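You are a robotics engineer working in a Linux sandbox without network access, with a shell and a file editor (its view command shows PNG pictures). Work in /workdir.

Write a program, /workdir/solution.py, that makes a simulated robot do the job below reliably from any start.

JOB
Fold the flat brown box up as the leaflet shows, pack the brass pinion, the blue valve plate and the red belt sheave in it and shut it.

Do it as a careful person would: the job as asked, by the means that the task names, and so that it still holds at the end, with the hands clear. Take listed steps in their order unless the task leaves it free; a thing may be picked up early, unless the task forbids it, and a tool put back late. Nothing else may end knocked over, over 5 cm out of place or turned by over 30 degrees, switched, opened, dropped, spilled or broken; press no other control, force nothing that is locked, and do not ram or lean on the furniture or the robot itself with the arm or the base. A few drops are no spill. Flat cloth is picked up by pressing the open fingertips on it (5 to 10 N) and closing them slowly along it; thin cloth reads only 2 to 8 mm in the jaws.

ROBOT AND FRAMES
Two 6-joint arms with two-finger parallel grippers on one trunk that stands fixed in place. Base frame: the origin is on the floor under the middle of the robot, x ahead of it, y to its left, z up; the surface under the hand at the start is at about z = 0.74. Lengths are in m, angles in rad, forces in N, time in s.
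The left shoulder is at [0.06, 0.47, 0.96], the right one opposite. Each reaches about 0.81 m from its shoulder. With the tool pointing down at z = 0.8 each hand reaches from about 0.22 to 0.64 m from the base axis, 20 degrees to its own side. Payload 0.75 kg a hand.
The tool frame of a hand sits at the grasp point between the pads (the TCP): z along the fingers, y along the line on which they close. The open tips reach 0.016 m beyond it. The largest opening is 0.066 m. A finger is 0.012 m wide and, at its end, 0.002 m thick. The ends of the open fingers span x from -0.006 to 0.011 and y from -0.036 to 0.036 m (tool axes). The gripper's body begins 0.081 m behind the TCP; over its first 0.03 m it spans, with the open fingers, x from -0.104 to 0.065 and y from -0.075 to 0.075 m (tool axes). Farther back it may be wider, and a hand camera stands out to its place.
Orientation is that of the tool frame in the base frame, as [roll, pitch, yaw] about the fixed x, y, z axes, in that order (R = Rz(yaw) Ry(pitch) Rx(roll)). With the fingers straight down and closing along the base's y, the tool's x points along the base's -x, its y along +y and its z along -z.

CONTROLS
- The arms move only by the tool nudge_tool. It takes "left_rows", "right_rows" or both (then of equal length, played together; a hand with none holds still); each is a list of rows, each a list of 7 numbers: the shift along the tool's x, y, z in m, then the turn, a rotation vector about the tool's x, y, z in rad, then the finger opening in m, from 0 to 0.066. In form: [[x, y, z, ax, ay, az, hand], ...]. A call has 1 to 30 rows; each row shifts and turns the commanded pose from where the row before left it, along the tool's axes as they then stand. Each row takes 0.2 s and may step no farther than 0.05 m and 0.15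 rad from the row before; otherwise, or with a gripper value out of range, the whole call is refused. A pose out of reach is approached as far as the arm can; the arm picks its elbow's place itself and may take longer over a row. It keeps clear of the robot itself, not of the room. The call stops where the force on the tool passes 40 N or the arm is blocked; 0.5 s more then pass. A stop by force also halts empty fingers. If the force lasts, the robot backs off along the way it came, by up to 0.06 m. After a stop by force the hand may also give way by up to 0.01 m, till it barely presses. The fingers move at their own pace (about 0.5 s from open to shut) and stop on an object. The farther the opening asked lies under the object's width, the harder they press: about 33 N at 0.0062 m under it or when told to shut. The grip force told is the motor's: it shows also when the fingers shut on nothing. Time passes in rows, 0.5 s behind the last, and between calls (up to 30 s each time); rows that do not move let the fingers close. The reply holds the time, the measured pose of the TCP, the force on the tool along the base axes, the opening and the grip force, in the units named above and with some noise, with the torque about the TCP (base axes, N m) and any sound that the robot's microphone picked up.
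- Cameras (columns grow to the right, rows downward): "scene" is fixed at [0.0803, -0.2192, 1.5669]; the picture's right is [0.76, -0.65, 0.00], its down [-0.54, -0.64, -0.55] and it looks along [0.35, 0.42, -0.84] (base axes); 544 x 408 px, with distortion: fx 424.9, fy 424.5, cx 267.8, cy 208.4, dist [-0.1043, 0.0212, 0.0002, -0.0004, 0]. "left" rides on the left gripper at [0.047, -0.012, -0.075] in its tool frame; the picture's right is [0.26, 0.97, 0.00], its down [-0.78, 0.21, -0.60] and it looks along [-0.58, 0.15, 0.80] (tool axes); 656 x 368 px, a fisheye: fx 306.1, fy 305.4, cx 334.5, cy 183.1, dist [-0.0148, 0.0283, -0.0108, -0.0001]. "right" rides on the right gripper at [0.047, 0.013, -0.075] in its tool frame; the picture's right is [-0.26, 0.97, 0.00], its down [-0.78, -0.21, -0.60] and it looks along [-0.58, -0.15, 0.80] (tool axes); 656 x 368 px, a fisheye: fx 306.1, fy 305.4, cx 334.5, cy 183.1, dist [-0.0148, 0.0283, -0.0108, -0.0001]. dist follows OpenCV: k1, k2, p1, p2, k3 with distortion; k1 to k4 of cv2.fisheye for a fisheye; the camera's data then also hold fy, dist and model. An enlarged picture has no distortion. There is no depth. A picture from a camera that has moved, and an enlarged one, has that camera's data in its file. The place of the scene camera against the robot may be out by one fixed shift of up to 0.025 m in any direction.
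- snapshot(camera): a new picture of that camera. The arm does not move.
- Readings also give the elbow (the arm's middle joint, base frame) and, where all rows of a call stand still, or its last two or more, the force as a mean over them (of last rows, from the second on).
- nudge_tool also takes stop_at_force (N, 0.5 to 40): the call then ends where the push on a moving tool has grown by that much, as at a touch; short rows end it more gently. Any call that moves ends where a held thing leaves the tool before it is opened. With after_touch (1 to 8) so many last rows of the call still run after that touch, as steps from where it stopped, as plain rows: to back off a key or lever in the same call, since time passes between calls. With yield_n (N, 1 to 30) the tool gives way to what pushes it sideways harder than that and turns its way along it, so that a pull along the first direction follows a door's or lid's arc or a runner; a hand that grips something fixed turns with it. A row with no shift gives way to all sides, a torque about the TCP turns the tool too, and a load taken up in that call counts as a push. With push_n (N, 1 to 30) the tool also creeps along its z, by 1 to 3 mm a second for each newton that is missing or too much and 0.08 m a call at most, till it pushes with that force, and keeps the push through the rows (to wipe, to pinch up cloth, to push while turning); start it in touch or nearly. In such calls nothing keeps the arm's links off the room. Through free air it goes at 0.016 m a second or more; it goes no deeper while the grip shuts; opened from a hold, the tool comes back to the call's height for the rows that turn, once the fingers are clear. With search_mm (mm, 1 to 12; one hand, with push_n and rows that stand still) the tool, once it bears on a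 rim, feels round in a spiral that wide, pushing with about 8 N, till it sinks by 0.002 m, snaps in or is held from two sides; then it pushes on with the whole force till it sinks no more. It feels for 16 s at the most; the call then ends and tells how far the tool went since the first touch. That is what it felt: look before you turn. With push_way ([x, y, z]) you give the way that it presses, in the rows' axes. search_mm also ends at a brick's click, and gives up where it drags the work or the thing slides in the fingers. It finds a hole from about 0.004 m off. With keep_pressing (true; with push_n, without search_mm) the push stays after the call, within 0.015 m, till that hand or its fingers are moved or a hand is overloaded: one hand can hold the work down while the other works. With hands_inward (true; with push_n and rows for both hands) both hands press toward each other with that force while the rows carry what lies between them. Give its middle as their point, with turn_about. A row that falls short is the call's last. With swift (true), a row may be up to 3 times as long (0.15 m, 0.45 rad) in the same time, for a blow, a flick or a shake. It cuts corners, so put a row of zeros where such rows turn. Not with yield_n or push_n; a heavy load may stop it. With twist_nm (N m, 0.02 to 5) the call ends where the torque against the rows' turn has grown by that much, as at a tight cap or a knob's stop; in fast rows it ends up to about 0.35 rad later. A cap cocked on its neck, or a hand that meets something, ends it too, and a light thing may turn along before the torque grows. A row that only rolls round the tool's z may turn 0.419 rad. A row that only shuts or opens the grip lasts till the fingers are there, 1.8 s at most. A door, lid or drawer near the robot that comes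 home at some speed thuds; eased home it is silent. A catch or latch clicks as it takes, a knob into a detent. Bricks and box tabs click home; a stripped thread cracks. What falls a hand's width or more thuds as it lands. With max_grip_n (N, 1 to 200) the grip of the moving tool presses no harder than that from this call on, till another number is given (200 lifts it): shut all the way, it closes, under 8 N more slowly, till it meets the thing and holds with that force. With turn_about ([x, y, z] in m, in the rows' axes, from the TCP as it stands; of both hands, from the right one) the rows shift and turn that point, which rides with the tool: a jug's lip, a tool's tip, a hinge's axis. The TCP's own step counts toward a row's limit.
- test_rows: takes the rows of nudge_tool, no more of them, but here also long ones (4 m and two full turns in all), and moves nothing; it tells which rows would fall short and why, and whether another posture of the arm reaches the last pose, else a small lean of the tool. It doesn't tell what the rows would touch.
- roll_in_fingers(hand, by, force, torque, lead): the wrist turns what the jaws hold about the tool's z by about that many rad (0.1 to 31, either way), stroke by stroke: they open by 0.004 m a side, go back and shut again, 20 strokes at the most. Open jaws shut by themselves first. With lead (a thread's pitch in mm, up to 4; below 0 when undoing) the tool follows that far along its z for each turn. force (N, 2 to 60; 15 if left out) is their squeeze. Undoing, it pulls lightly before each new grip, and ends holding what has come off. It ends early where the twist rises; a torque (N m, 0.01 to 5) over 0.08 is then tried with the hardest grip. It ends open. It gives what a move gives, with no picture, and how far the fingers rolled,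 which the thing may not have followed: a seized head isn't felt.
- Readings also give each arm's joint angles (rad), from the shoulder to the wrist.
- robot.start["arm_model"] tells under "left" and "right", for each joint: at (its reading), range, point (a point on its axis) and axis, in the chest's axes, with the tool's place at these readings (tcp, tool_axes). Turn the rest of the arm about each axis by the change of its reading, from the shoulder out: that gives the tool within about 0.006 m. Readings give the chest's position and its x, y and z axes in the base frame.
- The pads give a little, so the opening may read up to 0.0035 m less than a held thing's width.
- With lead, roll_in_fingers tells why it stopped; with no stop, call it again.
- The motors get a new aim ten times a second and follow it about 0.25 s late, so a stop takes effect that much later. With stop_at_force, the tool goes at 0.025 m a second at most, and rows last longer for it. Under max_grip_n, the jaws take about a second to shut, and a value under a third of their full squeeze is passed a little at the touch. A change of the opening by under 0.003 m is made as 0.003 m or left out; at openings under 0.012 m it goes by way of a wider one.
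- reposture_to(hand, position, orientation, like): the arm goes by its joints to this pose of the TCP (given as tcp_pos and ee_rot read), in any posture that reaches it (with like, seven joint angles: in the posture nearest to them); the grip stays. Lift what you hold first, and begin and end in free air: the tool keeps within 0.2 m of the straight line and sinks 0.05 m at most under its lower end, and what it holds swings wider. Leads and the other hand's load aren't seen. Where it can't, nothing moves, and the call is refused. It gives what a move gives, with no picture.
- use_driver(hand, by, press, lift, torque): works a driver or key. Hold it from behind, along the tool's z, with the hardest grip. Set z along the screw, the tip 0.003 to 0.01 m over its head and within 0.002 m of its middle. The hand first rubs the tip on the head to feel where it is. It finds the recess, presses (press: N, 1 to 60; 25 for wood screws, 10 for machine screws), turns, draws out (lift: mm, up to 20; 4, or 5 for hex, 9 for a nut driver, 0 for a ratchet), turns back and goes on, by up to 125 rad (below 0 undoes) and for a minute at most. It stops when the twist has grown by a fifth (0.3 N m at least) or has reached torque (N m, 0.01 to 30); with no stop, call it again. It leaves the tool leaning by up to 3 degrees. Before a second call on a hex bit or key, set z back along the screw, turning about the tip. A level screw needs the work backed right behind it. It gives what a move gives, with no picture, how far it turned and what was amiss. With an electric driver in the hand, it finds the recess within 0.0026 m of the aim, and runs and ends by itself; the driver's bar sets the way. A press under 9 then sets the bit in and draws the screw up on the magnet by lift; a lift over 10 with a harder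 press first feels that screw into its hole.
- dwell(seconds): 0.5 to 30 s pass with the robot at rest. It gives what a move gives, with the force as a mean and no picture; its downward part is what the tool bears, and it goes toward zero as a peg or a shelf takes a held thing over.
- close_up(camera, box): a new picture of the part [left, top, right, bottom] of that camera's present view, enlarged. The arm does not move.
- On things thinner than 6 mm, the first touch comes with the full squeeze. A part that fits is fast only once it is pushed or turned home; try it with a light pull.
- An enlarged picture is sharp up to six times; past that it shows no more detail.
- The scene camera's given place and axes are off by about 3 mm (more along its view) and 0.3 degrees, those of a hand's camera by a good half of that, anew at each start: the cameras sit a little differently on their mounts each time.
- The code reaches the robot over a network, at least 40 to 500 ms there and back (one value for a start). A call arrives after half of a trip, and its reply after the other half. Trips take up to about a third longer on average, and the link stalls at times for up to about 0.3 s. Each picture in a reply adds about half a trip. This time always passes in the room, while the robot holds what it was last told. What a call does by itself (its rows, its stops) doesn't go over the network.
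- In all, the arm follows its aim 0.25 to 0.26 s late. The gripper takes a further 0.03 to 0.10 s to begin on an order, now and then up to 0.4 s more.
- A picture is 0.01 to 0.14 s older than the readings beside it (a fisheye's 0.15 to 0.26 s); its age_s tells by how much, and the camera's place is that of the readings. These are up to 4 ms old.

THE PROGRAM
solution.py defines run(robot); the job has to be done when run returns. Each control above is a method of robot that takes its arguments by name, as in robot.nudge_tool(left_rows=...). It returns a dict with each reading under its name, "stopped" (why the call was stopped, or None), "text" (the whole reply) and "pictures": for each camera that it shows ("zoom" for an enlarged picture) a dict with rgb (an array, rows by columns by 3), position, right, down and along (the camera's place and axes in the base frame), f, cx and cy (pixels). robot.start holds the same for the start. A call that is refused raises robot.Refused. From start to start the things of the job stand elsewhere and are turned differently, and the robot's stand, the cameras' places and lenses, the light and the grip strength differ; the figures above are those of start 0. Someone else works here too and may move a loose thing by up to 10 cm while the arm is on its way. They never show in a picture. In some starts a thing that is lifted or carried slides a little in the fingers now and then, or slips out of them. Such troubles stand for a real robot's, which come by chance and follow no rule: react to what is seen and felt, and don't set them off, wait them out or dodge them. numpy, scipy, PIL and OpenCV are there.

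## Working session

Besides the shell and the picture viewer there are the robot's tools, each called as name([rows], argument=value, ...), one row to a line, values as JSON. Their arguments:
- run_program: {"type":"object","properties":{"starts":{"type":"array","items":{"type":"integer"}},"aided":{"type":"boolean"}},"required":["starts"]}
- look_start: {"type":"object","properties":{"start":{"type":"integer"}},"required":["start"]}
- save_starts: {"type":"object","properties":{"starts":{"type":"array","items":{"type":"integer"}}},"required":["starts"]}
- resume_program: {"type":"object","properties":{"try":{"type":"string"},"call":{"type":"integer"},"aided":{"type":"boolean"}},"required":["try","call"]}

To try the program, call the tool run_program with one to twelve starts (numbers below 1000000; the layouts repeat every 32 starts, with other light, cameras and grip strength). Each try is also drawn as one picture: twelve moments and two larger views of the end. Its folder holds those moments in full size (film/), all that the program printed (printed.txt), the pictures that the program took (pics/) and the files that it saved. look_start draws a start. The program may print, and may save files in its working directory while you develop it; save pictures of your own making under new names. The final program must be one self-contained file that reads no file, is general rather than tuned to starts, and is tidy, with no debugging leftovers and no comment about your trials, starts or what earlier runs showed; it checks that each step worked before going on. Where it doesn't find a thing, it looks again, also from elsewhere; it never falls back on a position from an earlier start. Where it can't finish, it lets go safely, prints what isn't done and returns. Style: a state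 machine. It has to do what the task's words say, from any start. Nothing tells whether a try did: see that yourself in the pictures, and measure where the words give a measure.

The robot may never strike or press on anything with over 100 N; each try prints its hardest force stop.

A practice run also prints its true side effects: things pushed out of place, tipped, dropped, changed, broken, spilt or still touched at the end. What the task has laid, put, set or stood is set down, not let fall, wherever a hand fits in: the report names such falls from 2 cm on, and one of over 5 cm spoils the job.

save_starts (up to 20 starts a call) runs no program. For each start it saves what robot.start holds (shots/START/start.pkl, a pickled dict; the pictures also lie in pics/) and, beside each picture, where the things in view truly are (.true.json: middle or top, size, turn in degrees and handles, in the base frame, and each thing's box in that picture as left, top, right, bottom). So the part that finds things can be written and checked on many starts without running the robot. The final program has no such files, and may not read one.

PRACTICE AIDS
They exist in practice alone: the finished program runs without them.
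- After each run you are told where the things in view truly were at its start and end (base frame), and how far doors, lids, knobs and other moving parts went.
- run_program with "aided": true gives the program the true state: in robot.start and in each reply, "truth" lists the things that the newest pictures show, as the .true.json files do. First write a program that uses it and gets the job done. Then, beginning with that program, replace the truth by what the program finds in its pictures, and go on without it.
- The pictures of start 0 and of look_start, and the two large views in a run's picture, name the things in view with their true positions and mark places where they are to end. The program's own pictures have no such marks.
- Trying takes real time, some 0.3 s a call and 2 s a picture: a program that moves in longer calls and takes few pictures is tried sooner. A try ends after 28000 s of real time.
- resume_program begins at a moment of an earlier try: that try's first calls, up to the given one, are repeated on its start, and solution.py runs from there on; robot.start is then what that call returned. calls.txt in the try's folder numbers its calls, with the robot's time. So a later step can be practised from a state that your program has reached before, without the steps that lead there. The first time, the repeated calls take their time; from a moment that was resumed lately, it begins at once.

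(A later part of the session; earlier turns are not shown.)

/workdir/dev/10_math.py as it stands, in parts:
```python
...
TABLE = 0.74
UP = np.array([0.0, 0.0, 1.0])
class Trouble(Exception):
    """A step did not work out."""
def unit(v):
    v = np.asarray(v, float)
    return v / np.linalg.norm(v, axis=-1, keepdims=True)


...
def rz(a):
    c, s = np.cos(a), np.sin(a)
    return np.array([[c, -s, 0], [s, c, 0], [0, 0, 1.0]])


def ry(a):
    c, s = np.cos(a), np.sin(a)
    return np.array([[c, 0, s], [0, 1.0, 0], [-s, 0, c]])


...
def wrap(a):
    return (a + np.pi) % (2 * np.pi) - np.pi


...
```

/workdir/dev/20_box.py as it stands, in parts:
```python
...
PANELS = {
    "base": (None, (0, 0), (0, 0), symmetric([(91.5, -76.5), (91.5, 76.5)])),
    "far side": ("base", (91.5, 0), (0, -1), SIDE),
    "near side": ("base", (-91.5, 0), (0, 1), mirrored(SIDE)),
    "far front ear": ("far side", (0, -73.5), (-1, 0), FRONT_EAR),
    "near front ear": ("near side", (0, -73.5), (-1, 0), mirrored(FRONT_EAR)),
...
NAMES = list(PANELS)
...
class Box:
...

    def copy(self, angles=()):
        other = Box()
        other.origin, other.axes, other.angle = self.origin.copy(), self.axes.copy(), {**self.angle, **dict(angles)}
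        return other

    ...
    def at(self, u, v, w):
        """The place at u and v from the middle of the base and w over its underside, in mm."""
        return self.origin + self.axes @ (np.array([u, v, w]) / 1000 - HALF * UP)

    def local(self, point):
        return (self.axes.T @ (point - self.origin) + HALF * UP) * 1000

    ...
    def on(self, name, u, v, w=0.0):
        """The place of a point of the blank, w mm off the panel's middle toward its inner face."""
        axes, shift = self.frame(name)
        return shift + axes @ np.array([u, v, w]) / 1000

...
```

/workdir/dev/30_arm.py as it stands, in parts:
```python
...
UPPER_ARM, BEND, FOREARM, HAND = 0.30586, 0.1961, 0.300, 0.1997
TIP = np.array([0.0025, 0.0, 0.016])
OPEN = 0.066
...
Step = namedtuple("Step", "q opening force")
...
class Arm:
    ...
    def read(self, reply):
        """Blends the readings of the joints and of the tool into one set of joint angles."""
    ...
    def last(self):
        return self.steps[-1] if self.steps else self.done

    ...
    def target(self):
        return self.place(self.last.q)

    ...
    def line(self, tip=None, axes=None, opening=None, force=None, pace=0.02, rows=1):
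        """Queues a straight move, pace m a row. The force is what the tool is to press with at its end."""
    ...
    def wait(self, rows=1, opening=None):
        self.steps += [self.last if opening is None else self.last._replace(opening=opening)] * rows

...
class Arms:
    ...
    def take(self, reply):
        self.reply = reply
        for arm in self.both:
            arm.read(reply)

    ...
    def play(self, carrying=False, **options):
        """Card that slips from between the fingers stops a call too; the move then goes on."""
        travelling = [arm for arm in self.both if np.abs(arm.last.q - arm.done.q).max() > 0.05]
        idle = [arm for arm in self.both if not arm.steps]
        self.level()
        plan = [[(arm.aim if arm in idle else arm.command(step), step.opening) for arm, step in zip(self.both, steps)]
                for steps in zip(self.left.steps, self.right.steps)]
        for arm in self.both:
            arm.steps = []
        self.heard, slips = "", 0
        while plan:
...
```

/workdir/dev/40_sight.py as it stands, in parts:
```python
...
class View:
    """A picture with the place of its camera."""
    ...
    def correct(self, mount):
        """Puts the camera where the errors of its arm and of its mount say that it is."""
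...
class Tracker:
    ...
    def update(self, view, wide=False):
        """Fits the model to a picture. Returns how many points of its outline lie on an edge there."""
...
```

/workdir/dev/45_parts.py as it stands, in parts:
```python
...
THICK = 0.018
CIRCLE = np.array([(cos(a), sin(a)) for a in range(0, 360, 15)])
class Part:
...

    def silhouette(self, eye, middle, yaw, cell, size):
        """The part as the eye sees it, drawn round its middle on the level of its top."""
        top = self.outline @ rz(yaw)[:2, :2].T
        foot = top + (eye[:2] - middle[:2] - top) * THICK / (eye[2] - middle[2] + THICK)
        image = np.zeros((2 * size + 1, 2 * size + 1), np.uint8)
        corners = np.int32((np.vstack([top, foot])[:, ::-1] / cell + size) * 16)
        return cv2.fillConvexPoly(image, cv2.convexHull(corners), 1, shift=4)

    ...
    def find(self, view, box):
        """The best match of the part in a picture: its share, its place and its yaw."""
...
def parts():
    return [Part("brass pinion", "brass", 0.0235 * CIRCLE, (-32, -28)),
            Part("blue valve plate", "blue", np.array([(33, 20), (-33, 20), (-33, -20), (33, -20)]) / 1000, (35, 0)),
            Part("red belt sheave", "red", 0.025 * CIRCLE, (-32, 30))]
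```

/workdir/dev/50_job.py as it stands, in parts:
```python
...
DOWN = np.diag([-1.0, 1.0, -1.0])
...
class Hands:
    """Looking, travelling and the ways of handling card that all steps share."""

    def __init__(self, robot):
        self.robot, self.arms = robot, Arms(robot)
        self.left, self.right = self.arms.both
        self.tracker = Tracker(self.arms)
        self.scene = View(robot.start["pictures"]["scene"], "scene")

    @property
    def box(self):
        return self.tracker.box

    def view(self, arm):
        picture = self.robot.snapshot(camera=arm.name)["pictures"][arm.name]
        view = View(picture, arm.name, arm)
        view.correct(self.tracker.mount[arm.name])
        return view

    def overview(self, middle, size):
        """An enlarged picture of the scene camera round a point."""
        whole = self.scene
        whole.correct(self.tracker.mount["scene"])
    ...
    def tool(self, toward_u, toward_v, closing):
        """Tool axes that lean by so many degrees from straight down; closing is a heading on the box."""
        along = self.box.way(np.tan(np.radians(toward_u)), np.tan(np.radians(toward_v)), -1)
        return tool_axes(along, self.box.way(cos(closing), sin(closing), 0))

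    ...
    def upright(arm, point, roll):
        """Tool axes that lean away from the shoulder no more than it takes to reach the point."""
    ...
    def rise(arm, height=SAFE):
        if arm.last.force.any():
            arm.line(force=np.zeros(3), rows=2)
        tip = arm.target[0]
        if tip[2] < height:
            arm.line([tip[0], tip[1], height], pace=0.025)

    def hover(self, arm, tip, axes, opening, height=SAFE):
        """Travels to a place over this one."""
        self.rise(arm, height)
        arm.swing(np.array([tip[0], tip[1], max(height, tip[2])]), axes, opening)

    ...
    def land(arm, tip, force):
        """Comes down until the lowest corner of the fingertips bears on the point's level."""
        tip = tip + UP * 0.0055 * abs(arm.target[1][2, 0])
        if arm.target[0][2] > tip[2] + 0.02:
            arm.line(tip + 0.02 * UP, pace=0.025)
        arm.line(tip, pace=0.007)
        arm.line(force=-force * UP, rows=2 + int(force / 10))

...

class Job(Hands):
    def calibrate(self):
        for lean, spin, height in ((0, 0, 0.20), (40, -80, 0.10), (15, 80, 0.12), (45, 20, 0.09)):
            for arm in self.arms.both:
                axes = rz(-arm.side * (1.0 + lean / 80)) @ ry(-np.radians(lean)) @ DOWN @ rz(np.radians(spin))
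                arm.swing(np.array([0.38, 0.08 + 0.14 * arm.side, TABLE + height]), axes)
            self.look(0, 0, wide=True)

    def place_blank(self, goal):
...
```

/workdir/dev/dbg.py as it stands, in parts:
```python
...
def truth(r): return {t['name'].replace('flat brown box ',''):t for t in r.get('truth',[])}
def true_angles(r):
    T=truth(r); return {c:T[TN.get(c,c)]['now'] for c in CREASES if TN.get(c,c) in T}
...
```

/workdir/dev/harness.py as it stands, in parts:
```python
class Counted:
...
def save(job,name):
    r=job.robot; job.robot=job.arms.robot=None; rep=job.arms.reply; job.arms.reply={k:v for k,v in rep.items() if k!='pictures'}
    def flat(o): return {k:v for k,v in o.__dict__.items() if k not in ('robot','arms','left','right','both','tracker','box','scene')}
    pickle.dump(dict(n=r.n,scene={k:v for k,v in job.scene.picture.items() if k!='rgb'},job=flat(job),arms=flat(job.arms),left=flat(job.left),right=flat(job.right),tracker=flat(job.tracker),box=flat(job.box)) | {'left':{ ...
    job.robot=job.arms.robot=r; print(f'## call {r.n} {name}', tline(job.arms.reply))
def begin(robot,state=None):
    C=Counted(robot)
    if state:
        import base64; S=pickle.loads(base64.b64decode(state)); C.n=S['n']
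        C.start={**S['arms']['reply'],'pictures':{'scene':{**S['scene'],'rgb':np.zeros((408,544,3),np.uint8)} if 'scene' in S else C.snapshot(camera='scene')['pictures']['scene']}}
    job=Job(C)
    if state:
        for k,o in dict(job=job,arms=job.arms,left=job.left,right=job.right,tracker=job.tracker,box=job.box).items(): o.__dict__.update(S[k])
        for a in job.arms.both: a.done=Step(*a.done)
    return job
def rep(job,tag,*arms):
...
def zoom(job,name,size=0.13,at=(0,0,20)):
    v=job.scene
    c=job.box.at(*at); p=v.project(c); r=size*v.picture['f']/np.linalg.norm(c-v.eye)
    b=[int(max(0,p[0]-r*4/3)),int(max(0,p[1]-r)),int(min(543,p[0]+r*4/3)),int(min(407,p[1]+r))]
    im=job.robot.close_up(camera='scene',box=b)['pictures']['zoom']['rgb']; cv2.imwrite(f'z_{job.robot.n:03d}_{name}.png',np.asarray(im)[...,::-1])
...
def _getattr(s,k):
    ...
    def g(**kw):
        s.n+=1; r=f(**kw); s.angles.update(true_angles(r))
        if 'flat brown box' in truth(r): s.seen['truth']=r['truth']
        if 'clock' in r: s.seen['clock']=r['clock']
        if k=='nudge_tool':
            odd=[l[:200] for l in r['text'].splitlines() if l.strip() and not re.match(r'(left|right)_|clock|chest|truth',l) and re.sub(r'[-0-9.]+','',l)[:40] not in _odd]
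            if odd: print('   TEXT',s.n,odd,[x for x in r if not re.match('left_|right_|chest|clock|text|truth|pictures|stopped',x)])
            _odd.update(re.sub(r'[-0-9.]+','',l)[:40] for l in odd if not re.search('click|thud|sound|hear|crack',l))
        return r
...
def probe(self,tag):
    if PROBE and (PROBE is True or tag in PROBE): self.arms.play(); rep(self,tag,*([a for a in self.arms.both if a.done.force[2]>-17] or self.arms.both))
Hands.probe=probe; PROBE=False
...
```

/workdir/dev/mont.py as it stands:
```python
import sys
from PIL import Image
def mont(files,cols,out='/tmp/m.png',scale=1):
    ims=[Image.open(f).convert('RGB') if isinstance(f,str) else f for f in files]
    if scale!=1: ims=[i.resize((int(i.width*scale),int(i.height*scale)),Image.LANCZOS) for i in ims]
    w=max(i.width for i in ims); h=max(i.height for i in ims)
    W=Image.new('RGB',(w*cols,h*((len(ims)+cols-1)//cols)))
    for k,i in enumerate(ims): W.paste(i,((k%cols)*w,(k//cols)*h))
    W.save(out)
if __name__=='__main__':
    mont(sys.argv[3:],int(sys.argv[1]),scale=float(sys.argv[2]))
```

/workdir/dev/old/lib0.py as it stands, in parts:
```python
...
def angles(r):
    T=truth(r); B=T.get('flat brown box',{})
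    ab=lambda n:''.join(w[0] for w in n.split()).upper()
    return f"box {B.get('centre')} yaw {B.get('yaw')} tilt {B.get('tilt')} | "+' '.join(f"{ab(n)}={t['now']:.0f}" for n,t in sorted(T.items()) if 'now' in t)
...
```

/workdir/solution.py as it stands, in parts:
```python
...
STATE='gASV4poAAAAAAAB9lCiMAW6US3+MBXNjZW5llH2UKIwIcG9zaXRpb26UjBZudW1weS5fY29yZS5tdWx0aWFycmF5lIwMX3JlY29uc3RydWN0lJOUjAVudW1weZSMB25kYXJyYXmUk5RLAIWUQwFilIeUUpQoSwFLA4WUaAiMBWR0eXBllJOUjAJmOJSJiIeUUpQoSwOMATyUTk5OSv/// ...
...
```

```bash
cd /workdir; python3 - <<'E'
s=open('dev/45_parts.py').read()
s=s.replace('''    def silhouette(self''','''    @property
    def footprint(self):
        return self.place[:2] + self.outline @ rz(self.yaw)[:2, :2].T

    def silhouette(self''')
open('dev/45_parts.py','w').write(s)
s=open('dev/20_box.py').read()
s=s.replace('''    def copy(self, angles=()):''','''    @property
    def footprint(self):
        corners = [self.on(name, *corner)[:2] for name in NAMES for corner in PANELS[name][3]]
        return cv2.convexHull(np.float32(corners))[:, 0]

    def copy(self, angles=()):''')
open('dev/20_box.py','w').write(s)
s=open('dev/30_arm.py').read()
s=s.replace("travelling = [arm for arm in self.both if np.abs(arm.last.q - arm.done.q).max() > 0.05]","travelling = [arm for arm in self.both if np.abs(arm.last.q - arm.done.q).max() > 0.05 and not carrying]")
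open('dev/30_arm.py','w').write(s)
s=open('dev/50_job.py').read()
s=s.replace('''        self.scene = View(robot.start["pictures"]["scene"], "scene")
''','''        self.scene = View(robot.start["pictures"]["scene"], "scene")
        self.parts = parts()
''')
s=s.replace('''    def view(self, arm):
        picture = self.robot.snapshot(camera=arm.name)["pictures"][arm.name]
        view = View(picture, arm.name, arm)
        view.correct(self.tracker.mount[arm.name])
        return view
''','''    def view(self, arm=None):
        camera = arm.name if arm else "scene"
        view = View(self.robot.snapshot(camera=camera)["pictures"][camera], camera, arm)
        view.correct(self.tracker.mount[camera])
        return view
''')
s=s.replace("class Job(Hands):","class Folding(Hands):")
open('dev/50_job.py','w').write(s)
E
cat > dev/60_pack.py <<'E'


LEAN = 15
BODY = np.array([(x, y, -0.094) for x in (-0.034, 0.03) for y in (-0.075, 0.075)]
                + [(0.064, y, -0.084) for y in (-0.028, 0.028)] + [(-0.118, y, -0.096) for y in (-0.022, 0.022)])
LOOKOUTS = [(0.42, -0.05), (0.48, -0.28), (0.30, -0.22), (0.45, 0.12)]
PARKING = [np.array([x, y, TABLE + THICK]) for x in np.arange(0.32, 0.57, 0.02) for y in (-0.23, -0.27, -0.31)]


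def leaning(heading):
    """Tool axes that lean toward a heading and close across it."""
    return rz(heading) @ ry(-np.radians(LEAN)) @ DOWN


class Packing(Hands):
    def survey(self, *needed):
        """Finds the parts; for those needed it looks again from elsewhere."""
        missing = set(needed)
        for lookout in [None] + LOOKOUTS:
            if lookout:
                point = np.array([*lookout, TABLE + 0.2])
                self.hover(self.right, point, self.upright(self.right, point, 0), OPEN, point[2])
            self.arms.play()
            views = self.view(self.right), self.view()
            for part in self.parts:
                near, far = (part.find(view, self.box) for view in views)
                share, place, yaw = near if near[0] > min(0.7, far[0]) else far
                self.found(part, near, far)
                if share > 0.55:
                    part.place, part.yaw = place, yaw
                    missing.discard(part)
            if not missing:
                return
        raise Trouble(f"the {missing.pop().name} is not to be seen")

    def room(self, part, points, box=True):
        """How far these points keep from the other parts and from the box."""
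        outlines = [other.footprint for other in self.parts if other is not part] + [self.box.footprint] * box
        return min(-cv2.pointPolygonTest(np.float32(outline), (point[0], point[1]), True)
                   for outline in outlines for point in points)

    def grip(self, part, place):
        """The room that the handiest grip on the part would have there, and the tool's axes for it."""
        shoulder, grips = self.right.shoulder, []
        outward = np.arctan2(*(place - shoulder)[1::-1])
        for turn in np.radians(np.arange(-90, 91, 15)) if part.round else [wrap(2 * (part.yaw - outward)) / 2]:
            axes = leaning(outward + turn)
            tip = place - 0.013 * UP
            fingers = [tip + side * 0.036 * axes[:, 1] for side in (-1, 1)]
            room = min(0.572 - np.linalg.norm(tip - (HAND + TIP[2]) * axes[:, 2] - shoulder),
                       (tip + BODY @ axes.T)[:, 0].min() - 0.19,
                       self.room(part, fingers, self.box.angle["far side"] > 45) - 0.012, 0.02)
            grips.append((room - 0.002 * abs(turn), axes))
        return max(grips, key=lambda grip: grip[0])

    def approach(self, part, axes, opening):
        """Goes over a part and tells whether it still lies there."""
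        expected = part.place
        self.hover(self.right, expected, axes, opening)
        self.survey(part)
        return np.linalg.norm(part.place - expected) < 0.015

    def slide(self, part, goal):
        """Draws a part over its support with the fingertips on its top."""
        arm = self.right
        axes = self.upright(arm, part.place, 0) if part.place[0] > 0.3 else self.tool(-20, 0, 90)
        if self.approach(part, axes, 0.022):
            self.land(arm, part.place - 0.001 * UP, 8)
            self.probe('on')
            way = (goal - part.place) * (1, 1, 0)
            arm.line(force=arm.last.force + 3 * unit(way))
            arm.line(arm.target[0] + way, pace=0.012)
            arm.wait(1)
            self.probe('slid')
            self.rise(arm)
            self.survey(part)

    def handier(self, part):
        """A place near the part, with a free way to it, where it is easier to take."""
        def worth(goal):
            clear = self.room(part, np.linspace(part.place, goal, 5)[1:]) - part.radius
            return min(self.grip(part, goal)[0], 0.01) + min(clear, 0.005) - 0.05 * np.linalg.norm(goal - part.place)

        return max((part.place + far * np.array([*way, 0]) for far in (0.03, 0.06, 0.09) for way in CIRCLE), key=worth)

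    def pick(self, part):
        """Tries to take a part and tells whether the fingers hold it."""
        arm = self.right
        room, axes = self.grip(part, part.place)
        if room < 0:
            self.slide(part, self.handier(part))
            return False
        if not self.approach(part, axes, OPEN):
            return False
        axes = axes if part.round else self.grip(part, part.place)[1]
        tip = part.place - 0.012 * UP + 0.002 * np.cross(axes[:, 1], UP)
        arm.line(tip + 0.025 * UP, axes, pace=0.02)
        arm.line(tip, pace=0.008)
        arm.wait(1)
        self.probe('down')
        arm.wait(5, 0.0)
        self.arms.play()
        self.probe('shut')
        if abs(arm.opening - part.width) < 0.006:
            return True
        arm.wait(3, OPEN)
        self.rise(arm)
        self.survey(part)
        return False

    def carry(self, part, goal, heading, height):
        """Takes the part in the fingers to a place of its top's middle and sets it down there."""
        arm = self.right
        tip = goal + arm.target[0][2] * UP - part.place[2] * UP
        try:
            self.rise(arm, TABLE + height)
            self.probe('up')
            arm.line(np.r_[tip[:2], TABLE + height], leaning(heading), pace=0.03)
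            self.probe('over')
            arm.line(tip + 0.015 * UP, pace=0.015)
            arm.line(tip, pace=0.005)
            arm.line(force=-3 * UP, rows=2)
            self.arms.play(carrying=True)
            self.probe('set')
        except Trouble:
            if arm.opening > part.width - 0.008:
                raise
        arm.line(opening=part.width + 0.012, force=np.zeros(3), rows=4)
        self.rise(arm)
        self.survey(part)

    def park(self, part):
        """Puts a part aside, clear of the ground that the folding takes."""
        for _ in range(8):
            if part.footprint[:, 1].max() < -0.185 and self.grip(part, part.place)[0] > 0:
                return
            if self.pick(part):
                goal = max(PARKING, key=lambda goal: min(self.room(part, [goal]), 0.07) - 0.03 * np.linalg.norm(goal - part.place))
                self.carry(part, goal, np.arctan2(*(goal - self.right.shoulder)[1::-1]), 0.04)
        raise Trouble(f"the {part.name} could not be put aside")

    def pack(self, part):
        for _ in range(8):
            u, v, _ = self.box.local(part.place)
            if np.hypot(u - part.spot[0], v - part.spot[1]) < 0.012 * 1000:
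                return
            if abs(u) < 88 and abs(v) < 72:
                self.slide(part, self.box.at(*part.spot, 21))
            elif self.pick(part):
                self.carry(part, self.box.at(*part.spot, 21), self.box.yaw + np.pi / 2, 0.07)
        raise Trouble(f"the {part.name} could not be packed")
E
cat > dev/80_job.py <<'E'


class Job(Folding, Packing):
    pass
E
cat >> dev/harness.py <<'E'
def found(self,part,near,far):
    T=self.robot.things.get(part.name); 
    def f(x): return f"{x[0]:.2f}"+(f"{np.round((x[1][:2]-T['centre'][:2])*1000).astype(int)}"+('' if part.round else f"{(np.degrees(x[2])-T['yaw']+90)%180-90:.0f}") if T and x[1] is not None else '')
    self.__dict__.setdefault('ftxt',[]).append(f"{part.paint} {T['centre'][:2] if T else ''} {f(near)} {f(far)}")
    if part is self.parts[-1]: print('  seen',self.robot.n,' | '.join(self.__dict__.pop('ftxt')))
Hands.found=found; Counted.things={}
E
python3 - <<'E'
s=open('/workdir/dev/harness.py').read()
s=s.replace("s.angles.update(true_angles(r))","s.angles.update(true_angles(r)); s.things.update(truth(r))")
s=s.replace("'tracker','box','scene')}","'tracker','box','scene','parts')}")
s=s.replace("pickle.dump(dict(n=r.n,","pickle.dump(dict(n=r.n,parts=[(p.place,p.yaw) for p in job.parts],")
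s=s.replace("        for a in job.arms.both: a.done=Step(*a.done)","        for a in job.arms.both: a.done=Step(*a.done)\n        for p,x in zip(job.parts,S.get('parts',[])): p.place,p.yaw=x")
s=s.replace("if PROBE and (PROBE is True or tag in PROBE): self.arms.play();","if PROBE and (PROBE is True or tag in PROBE): self.arms.play(carrying=tag in ('up','over'));")
s=s.replace("""re.match(r'(left|right)_|clock|chest|truth',l)""","""re.match(r'(left|right)[_ ]|clock|chest|truth',l)""")
open('/workdir/dev/harness.py','w').write(s)
E
grep -n "BODY" dev/geo.py | head -3; sed -i 's/BODY/GBODY/g' dev/geo.py
dev/mk runs/054_start8/state_142_home.pkl <<'E'
PROBE=True
def run(robot):
    j=begin(robot,STATE)
    j.hover(j.right,np.array([0.45,-0.22,0.9]),leaning(0.6),OPEN); j.arms.play()
    j.rise(j.left); j.hover(j.left,np.array([0.36,0.25,0.88]),j.tool(0,-20,180),0.0)
    j.survey(*j.parts)
    for p in j.parts:
        j.pack(p)
    zoom(j,'packed'); save(j,'packed')
E
```

```text
17:BODY=np.vstack([_box(-32,32,-75,75,-103,-78),_box(38,66,-28,28,-105,-68),_box(-115,-65,-22,22,-125,-80),_box(-70,-30,-12,12,-125,-100),_box(-32,32,-32,32,-200,-103)])
21:    return [tip+(P/1000-TIP)@axes.T for P in (F[0],F[1],BODY)]
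```

resume_program(try="054_start8", call=142, aided=true)

```text
start 8: the program crashed; ended at 303 s after 13 calls; force stops 0; side effects: none; picture: runs/055_start8/film.png
truly, at the start (base frame, m): flat brown box middle [0.468, 0.15, 0.741], turned 29.0 degrees; brass pinion middle [0.416, -0.27, 0.749], turned 176.0 degrees; flat brown box inside top [0.467, 0.151, 0.743], turned 29.0 degrees; blue valve plate middle [0.653, -0.144, 0.749], turned 161.0 degrees; red belt sheave middle [0.4, -0.167, 0.749], turned -12.0 degrees; flat brown box left front ear middle [0.418, 0.005, 0.741], turned to -0.0 degrees (shut 90.0, open 0.0); flat brown box left side middle [0.368, 0.094, 0.741], turned to 0.0 degrees (shut 90.0, open 0.0); flat brown box left back ear middle [0.32, 0.18, 0.741], turned to 0.0 degrees (shut 90.0, open 0.0); flat brown box back wall middle [0.419, 0.236, 0.741], turned to -0.0 degrees (shut 90.0, open 0.0); flat brown box inner wall middle [0.542, 0.018, 0.741], turned to 0.0 degrees (shut 90.0, open 0.0); flat brown box left lid wing middle [0.281, 0.27, 0.741], turned to 0.0 degrees (shut 90.0, open 0.0); flat brown box wall top middle [0.529, 0.041, 0.741], turned to -0.0 degrees (shut 90.0, open 0.0); flat brown box front wall middle [0.517, 0.063, 0.741], turned to -0.0 degrees (shut 90.0, open 0.0); flat brown box lid middle [0.373, 0.318, 0.741], turned to 0.0 degrees (shut 90.0, open 0.0); flat brown box right side middle [0.567, 0.206, 0.741], turned to 0.0 degrees (shut 90.0, open 0.0); flat brown box right back ear middle [0.519, 0.292, 0.741], turned to 0.0 degrees (shut 90.0, open 0.0)
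truly, at the end (base frame, m): flat brown box middle [0.384, 0.05, 0.742], turned 2.0 degrees; brass pinion middle [0.416, -0.27, 0.749], turned 176.0 degrees; flat brown box inside top [0.384, 0.052, 0.743], turned 2.0 degrees; blue valve plate middle [0.653, -0.144, 0.749], turned 161.0 degrees; red belt sheave middle [0.4, -0.172, 0.749], turned -9.0 degrees; flat brown box lid middle [0.377, 0.243, 0.742], turned to -0.0 degrees (shut 90.0, open 0.0); flat brown box lid flap middle [0.373, 0.333, 0.741], turned to 0.0 degrees (shut 90.0, open 0.0); flat brown box left lid wing middle [0.273, 0.242, 0.742], turned to 0.0 degrees (shut 90.0, open 0.0); flat brown box back wall middle [0.38, 0.149, 0.742], turned to 0.0 degrees (shut 90.0, open 0.0); flat brown box left back ear middle [0.315, 0.122, 0.764], turned to 86.3 degrees (shut 90.0, open 0.0); flat brown box right lid wing middle [0.481, 0.25, 0.742], turned to 0.0 degrees (shut 90.0, open 0.0); flat brown box right back ear middle [0.447, 0.128, 0.763], turned to 84.1 degrees (shut 90.0, open 0.0); flat brown box left side middle [0.292, 0.047, 0.764], turned to 89.1 degrees (shut 90.0, open 0.0); flat brown box right side middle [0.475, 0.053, 0.764], turned to 91.6 degrees (shut 90.0, open 0.0); flat brown box wall top middle [0.387, -0.023, 0.787], turned to 78.8 degrees (shut 90.0, open 0.0); flat brown box left front ear middle [0.323, -0.026, 0.764], turned to 89.6 degrees (shut 90.0, open 0.0)
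truly, parts that move: flat brown box left front ear turns from 90 (shut) to 0 (open) degrees: -0 at the start, -0 to 90 on the way, 89.6 at the end; flat brown box left side turns from 90 (shut) to 0 (open) degrees: 0 at the start, 0 to 91.5 on the way, 89.1 at the end; flat brown box left back ear turns from 90 (shut) to 0 (open) degrees: 0 at the start, 0 to 86.3 on the way, 86.3 at the end; flat brown box back wall turns from 90 (shut) to 0 (open) degrees: -0 at the start, -0 to -0 on the way, 0 at the end; flat brown box inner wall turns from 90 (shut) to 0 (open) degrees: 0 at the start, 0 to 109.6 on the way, 100.1 at the end; flat brown box left lid wing turns from 90 (shut) to 0 (open) degrees: 0 at the start, 0 to 0 on the way, 0 at the end; flat brown box wall top turns from 90 (shut) to 0 (open) degrees: -0 at the start, -0 to 80.1 on the way, 78.8 at the end; flat brown box front wall turns from 90 (shut) to 0 (open) degrees: -0 at the start, -0 to 90.5 on the way, 89.5 at the end
  seen 146 brass [0.416, -0.27] 0.41[266 342] 0.46[401 356] | blue [0.653, -0.144] 0.86[4 2]4 0.79[5 1]-2 | red [0.4, -0.172] 0.00 0.00
  seen 149 brass [0.416, -0.27] 0.33[323 351] 0.45[381 248] | blue [0.653, -0.144] 0.89[2 2]1 0.79[5 1]-2 | red [0.4, -0.172] 0.00 0.00
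  seen 152 brass [0.416, -0.27] 0.36[459 400] 0.45[401 356] | blue [0.653, -0.144] 0.85[4 3]4 0.80[5 1]-2 | red [0.4, -0.172] 0.23[4 1] 0.00
  seen 155 brass [0.416, -0.27] 0.90[3 1] 0.45[401 356] | blue [0.653, -0.144] 0.86[5 2]7 0.79[5 1]-2 | red [0.4, -0.172] 0.89[3 0] 0.00
Traceback (most recent call last):
  File "solution.py", line 1387, in run
    j.pack(p)
    ~~~~~~^^^
  File "solution.py", line 1249, in pack
    elif self.pick(part):
         ~~~~~~~~~^^^^^^
  File "solution.py", line 1189, in pick
    room, axes = self.grip(part, part.place)
                 ~~~~~~~~~^^^^^^^^^^^^^^^^^^
  File "solution.py", line 1152, in grip
    self.room(part, fingers, self.box.angle["far side"] > 45) - 0.012, 0.02)
    ~~~~~~~~~^^^^^^^^^^^^^^^^^^^^^^^^^^^^^^^^^^^^^^^^^^^^^^^^
  File "solution.py", line 1138, in room
    outlines = [other.footprint for other in self.parts if other is not part] + [self.box.footprint] * box
                                                                                ~~~~~~~~~~~~~~~~~~~~~^~~~~
TypeError: can't multiply sequence by non-int of type 'numpy.bool'
```

```bash
cd /workdir; sed -i 's/ + \[self.box.footprint\] \* box/ + ([self.box.footprint] if box else [])/; s/^LOOKOUTS = .*/LOOKOUTS = [(0.27, -0.32), (0.28, -0.12), (0.42, -0.34), (0.36, 0.0)]/' dev/60_pack.py
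cat > /tmp/e.py <<'E'
PROBE=True
def run(robot):
    j=begin(robot,STATE)
    j.hover(j.right,np.array([0.45,-0.22,0.9]),leaning(0.6),OPEN); j.arms.play()
    j.rise(j.left); j.hover(j.left,np.array([0.36,0.25,0.88]),j.tool(0,-20,180),0.0)
    j.survey(*j.parts)
    for p in j.parts:
        j.pack(p)
    zoom(j,'packed'); save(j,'packed')
E
dev/mk runs/054_start8/state_142_home.pkl < /tmp/e.py
```

```text
(no output)
```

resume_program(try="054_start8", call=142, aided=true)

```text
start 8: the program ran to its end; ended at 382 s after 57 calls; force stops 0; side effects: none; picture: runs/056_start8/film.png
truly, at the start (base frame, m): flat brown box middle [0.468, 0.15, 0.741], turned 29.0 degrees; brass pinion middle [0.416, -0.27, 0.749], turned 176.0 degrees; flat brown box inside top [0.467, 0.151, 0.743], turned 29.0 degrees; blue valve plate middle [0.653, -0.144, 0.749], turned 161.0 degrees; red belt sheave middle [0.4, -0.167, 0.749], turned -12.0 degrees; flat brown box left front ear middle [0.418, 0.005, 0.741], turned to -0.0 degrees (shut 90.0, open 0.0); flat brown box left side middle [0.368, 0.094, 0.741], turned to 0.0 degrees (shut 90.0, open 0.0); flat brown box left back ear middle [0.32, 0.18, 0.741], turned to 0.0 degrees (shut 90.0, open 0.0); flat brown box back wall middle [0.419, 0.236, 0.741], turned to -0.0 degrees (shut 90.0, open 0.0); flat brown box inner wall middle [0.542, 0.018, 0.741], turned to 0.0 degrees (shut 90.0, open 0.0); flat brown box left lid wing middle [0.281, 0.27, 0.741], turned to 0.0 degrees (shut 90.0, open 0.0); flat brown box wall top middle [0.529, 0.041, 0.741], turned to -0.0 degrees (shut 90.0, open 0.0); flat brown box front wall middle [0.517, 0.063, 0.741], turned to -0.0 degrees (shut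 90.0, open 0.0); flat brown box lid middle [0.373, 0.318, 0.741], turned to 0.0 degrees (shut 90.0, open 0.0); flat brown box right side middle [0.567, 0.206, 0.741], turned to 0.0 degrees (shut 90.0, open 0.0); flat brown box right back ear middle [0.519, 0.292, 0.741], turned to 0.0 degrees (shut 90.0, open 0.0)
truly, at the end (base frame, m): flat brown box middle [0.383, 0.05, 0.741], turned 2.0 degrees; brass pinion middle [0.352, 0.017, 0.752], turned -122.0 degrees; flat brown box inside top [0.383, 0.052, 0.743], turned 2.0 degrees; blue valve plate middle [0.419, 0.043, 0.752], turned -88.0 degrees; red belt sheave middle [0.354, 0.075, 0.752], turned 42.0 degrees; flat brown box left back ear middle [0.314, 0.122, 0.764], turned to 86.3 degrees (shut 90.0, open 0.0); flat brown box left side middle [0.291, 0.047, 0.764], turned to 89.1 degrees (shut 90.0, open 0.0); flat brown box wall top middle [0.386, -0.024, 0.787], turned to 78.8 degrees (shut 90.0, open 0.0); flat brown box back wall middle [0.38, 0.149, 0.741], turned to 0.0 degrees (shut 90.0, open 0.0); flat brown box inner wall middle [0.386, -0.02, 0.766], turned to 100.1 degrees (shut 90.0, open 0.0); flat brown box left front ear middle [0.322, -0.026, 0.764], turned to 89.6 degrees (shut 90.0, open 0.0); flat brown box right back ear middle [0.446, 0.128, 0.763], turned to 84.1 degrees (shut 90.0, open 0.0); flat brown box front wall middle [0.386, -0.027, 0.764], turned to 89.5 degrees (shut 90.0, open 0.0); flat brown box right side middle [0.474, 0.053, 0.764], turned to 91.6 degrees (shut 90.0, open 0.0); flat brown box right front ear middle [0.448, -0.021, 0.763], turned to 89.6 degrees (shut 90.0, open 0.0); flat brown box lid middle [0.376, 0.243, 0.742], turned to 0.0 degrees (shut 90.0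, open 0.0)
truly, parts that move: flat brown box left front ear turns from 90 (shut) to 0 (open) degrees: -0 at the start, -0 to 89.6 on the way, 89.6 at the end; flat brown box left side turns from 90 (shut) to 0 (open) degrees: 0 at the start, 0 to 89.1 on the way, 89.1 at the end; flat brown box left back ear turns from 90 (shut) to 0 (open) degrees: 0 at the start, 0 to 86.3 on the way, 86.3 at the end; flat brown box back wall turns from 90 (shut) to 0 (open) degrees: -0 at the start, -0 to -0 on the way, 0 at the end; flat brown box inner wall turns from 90 (shut) to 0 (open) degrees: 0 at the start, 0 to 100.1 on the way, 100.1 at the end; flat brown box left lid wing turns from 90 (shut) to 0 (open) degrees: 0 at the start, 0 to 0 on the way, 0 at the end; flat brown box wall top turns from 90 (shut) to 0 (open) degrees: -0 at the start, -0 to 78.8 on the way, 78.8 at the end; flat brown box front wall turns from 90 (shut) to 0 (open) degrees: -0 at the start, -0 to 89.5 on the way, 89.5 at the end
44] 0.52[2 3]1 0.83[4 0]-5 | red [0.4, -0.172] 0.00 0.00
on t=334 @=[0.383, 0.05]2 | l [-20.9 198.9 140.1] e[-3.4 -0.3  0.1] F[ 6 -5 -2] g0.0/18 | r [ 264.3 -206.    21.6] e[-0.1 -0.1  1.3] F[-7 -4 13] g22.0/0 
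slid t=337  | l [-20.9 198.9 140.1] e[-3.4 -0.3  0.1] F[ 5 -5 -2] g0.0/17 | r [ 181.9 -247.2   21.8] e[-3.1 -0.   1.5] F[8 5 4] g22.0/0 
  seen 176 brass [0.352, 0.017] 0.35[318  59] 0.45[445 -39] | blue [0.573, -0.187] 0.40[2 2]1 0.78[ 4 -1]-2 | red [0.4, -0.172] 0.00 0.00
  seen 179 brass [0.352, 0.017] 0.00 0.45[464  69] | blue [0.573, -0.187] 0.68[2 2]-2 0.78[ 4 -1]-2 | red [0.4, -0.172] 0.00 0.00
down t=347  | l [-20.9 198.9 140.1] e[-3.4 -0.3  0.1] F[ 5 -3 -2] g0.0/17 | r [ 183.6 -248.8    4.9] e[-0.3 -1.5 -1.1] F[-2 -1  3] g66.0/0 
shut t=349  | l [-20.9 198.9 140.1] e[-3.4 -0.3  0.1] F[ 6 -3 -3] g0.0/17 | r [ 183.6 -248.8    4.8] e[-0.2 -1.5 -1.2] F[2 2 2] g39.8/22 
up t=351  | l [-20.9 198.9 140.1] e[-3.4 -0.3  0.1] F[ 5 -4 -3] g0.0/17 | r [ 182.1 -249.4   64.8] e[-1.8 -2.1 -5.2] F[-1  1 -6] g39.8/22 
over t=355  | l [-20.9 198.9 140.1] e[-3.4 -0.3  0.1] F[ 6 -4 -2] g0.0/18 | r [35.5 -3.7 70.5] e[ 0.5 -3.7  0.5] F[-11 -13   0] g39.8/22 
set t=358  | l [-20.9 198.9 140.1] e[-3.4 -0.3  0.1] F[ 6 -4 -2] g0.0/18 | r [34.2 -4.2  7.4] e[-0.8 -4.2 -1.6] F[ -8 -10   7] g39.8/22 
  seen 187 brass [0.352, 0.017] 0.33[335  28] 0.46[465  69] | blue [0.419, 0.043] 0.64[1 1]1 0.00 | red [0.4, -0.172] 0.00 0.00
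  seen 190 brass [0.352, 0.017] 0.42[337  55] 0.45[465  69] | blue [0.419, 0.043] 0.00 0.00 | red [0.4, -0.172] 0.81[2 1] 0.00
down t=368  | l [-21.1 199.  140.2] e[-3.6 -0.2  0.1] F[ 6 -4 -3] g0.0/17 | r [   9.8 -221.5    5.7] e[ 0.6  0.4 -0.3] F[0 1 3] g65.8/0 
shut t=370  | l [-21.1 199.  140.2] e[-3.6 -0.2  0.1] F[ 6 -4 -2] g0.0/18 | r [   9.7 -221.5    5.6] e[ 0.4  0.3 -0.5] F[-3 -3  4] g49.0/22 
up t=372  | l [-21.1 199.  140.2] e[-3.6 -0.2  0.1] F[ 5 -3 -3] g0.0/17 | r [   9.3 -221.8   70.8] e[0.  0.  0.7] F[-1 -1 -5] g49.0/22 
over t=374  | l [-21.1 199.  140.2] e[-3.6 -0.2  0.1] F[ 6 -4 -3] g0.0/18 | r [-29.4  26.4  69.5] e[ 2.6 -3.6 -0.5] F[ -8 -12   0] g49.0/22 
set t=377  | l [-21.1 199.  140.2] e[-3.6 -0.2  0.1] F[ 6 -4 -2] g0.0/17 | r [-29.6  28.1   8. ] e[ 2.4 -1.9 -1. ] F[6 9 8] g49.0/23 
  seen 198 brass [0.352, 0.017] 0.40[427 328] 0.45[464  69] | blue [0.419, 0.043] 0.55[0 0]-2 0.00 | red [0.354, 0.075] 0.85[0 1] 0.00
## call 199 packed t=379 [0.383, 0.05, 0.741] y2.0 t0 fS=92 nS=89 fFE=90 nFE=90 fBE=84 nBE=86 FW=90 WT=79 IW=100
```

```bash
cd /workdir; dev/out 200 | head -14; ls runs/056_start8/pics; python3 dev/mont.py 3 0.8 runs/056_start8/z_199_packed.png $(ls runs/056_start8/pics/*right.png | sed -n '3p;4p;5p;7p;10p')
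```

```text
  seen 146 brass [0.416, -0.27] 0.41[266 343] 0.45[401 356] | blue [0.653, -0.144] 0.87[4 3]4 0.79[5 1]-2 | red [0.4, -0.172] 0.00 0.00
  seen 149 brass [0.416, -0.27] 0.90[4 1] 0.45[400 357] | blue [0.653, -0.144] 0.86[6 2]4 0.80[5 1]-2 | red [0.4, -0.172] 0.88[3 0] 0.00
  seen 152 brass [0.416, -0.27] 0.88[3 2] 0.46[401 356] | blue [0.653, -0.144] 0.88[3 2]1 0.81[5 1]-5 | red [0.4, -0.172] 0.83[2 1] 0.00
down t=302 fFE=90 fBE=84 nBE=86 FW=90 WT=79 IW=100 @=[0.384, 0.05]2 | l [-20.9 198.9 140.2] e[-3.4 -0.3  0.1] F[ 5 -4 -2] g0.0/18 | r [  20.1 -317.1    3.9] e[-2.6  3.2 -2.2] F[1 1 2] g65.5/0 
shut t=304  | l [-20.9 198.9 140.2] e[-3.4 -0.3  0.1] F[ 6 -4 -3] g0.0/18 | r [  20.4 -317.     3.9] e[-2.3  3.3 -2.1] F[ 1 -2  2] g0.0/17 
  seen 157 brass [0.497, -0.233] 0.92[3 1] 0.85[ 3 -1] | blue [0.653, -0.144] 0.89[4 3]1 0.79[4 1]-5 | red [0.4, -0.172] 0.87[3 1] 0.00
  seen 160 brass [0.497, -0.233] 0.88[2 2] 0.84[ 3 -1] | blue [0.653, -0.144] 0.89[3 3]1 0.79[4 1]-5 | red [0.4, -0.172] 0.00 0.00
down t=315  | l [-20.9 198.9 140.1] e[-3.4 -0.3  0.1] F[ 5 -4 -3] g0.0/18 | r [ 104.1 -287.1    1.4] e[-0.8 -0.8 -4.6] F[0 0 3] g66.0/0 
shut t=317  | l [-20.9 198.9 140.1] e[-3.4 -0.3  0.1] F[ 6 -4 -2] g0.0/17 | r [ 104.3 -286.9    1.3] e[-0.6 -0.6 -4.7] F[-3 -3  5] g46.0/22 
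up t=318  | l [-20.9 198.9 140.1] e[-3.4 -0.3  0.1] F[ 5 -3 -3] g0.0/18 | r [ 103.1 -286.6   64.8] e[-1.8 -0.3 -5.2] F[-2  1 -7] g46.0/22 
over t=321 fS=92 nS=89 nFE=90 | l [-20.9 198.9 140.1] e[-3.4 -0.3  0.1] F[ 5 -4 -1] g0.0/17 | r [-31.6 -30.   65.1] e[ 0.4 -2.  -5. ] F[-8 -9  0] g46.0/22 
set t=324  | l [-20.9 198.9 140.1] e[-3.4 -0.3  0.1] F[ 5 -3 -3] g0.0/17 | r [-32.4 -31.1   4.4] e[-0.4 -3.1 -4.6] F[0 0 4] g46.0/22 
  seen 168 brass [0.352, 0.017] 0.88[1 1] 0.45[465  69] | blue [0.653, -0.144] 0.00 0.79[5 1]-5 | red [0.4, -0.172] 0.00 0.00
  seen 171 brass [0.352, 0.017] 0.45[416 519] 0.45[464  69] | blue [0.653, -0.144] 0.52[2 3]1 0.83[4 0]-5 | red [0.4, -0.172] 0.00 0.00
184_zoom.json
184_zoom.png
187_right.json
187_right.png
188_scene.json
188_scene.png
190_right.json
190_right.png
191_scene.json
191_scene.png
193_right.json
193_right.png
194_scene.json
194_scene.png
198_right.json
198_right.png
199_scene.json
199_scene.png
201_right.json
201_right.png
202_scene.json
202_scene.png
209_right.json
209_right.png
210_scene.json
210_scene.png
212_right.json
212_right.png
213_scene.json
213_scene.png
217_right.json
217_right.png
218_scene.json
218_scene.png
220_right.json
220_right.png
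221_scene.json
221_scene.png
228_right.json
228_right.png
229_scene.json
229_scene.png
231_right.json
231_right.png
232_scene.json
232_scene.png
239_right.json
239_right.png
240_scene.json
240_scene.png
241_zoom.json
241_zoom.png
```

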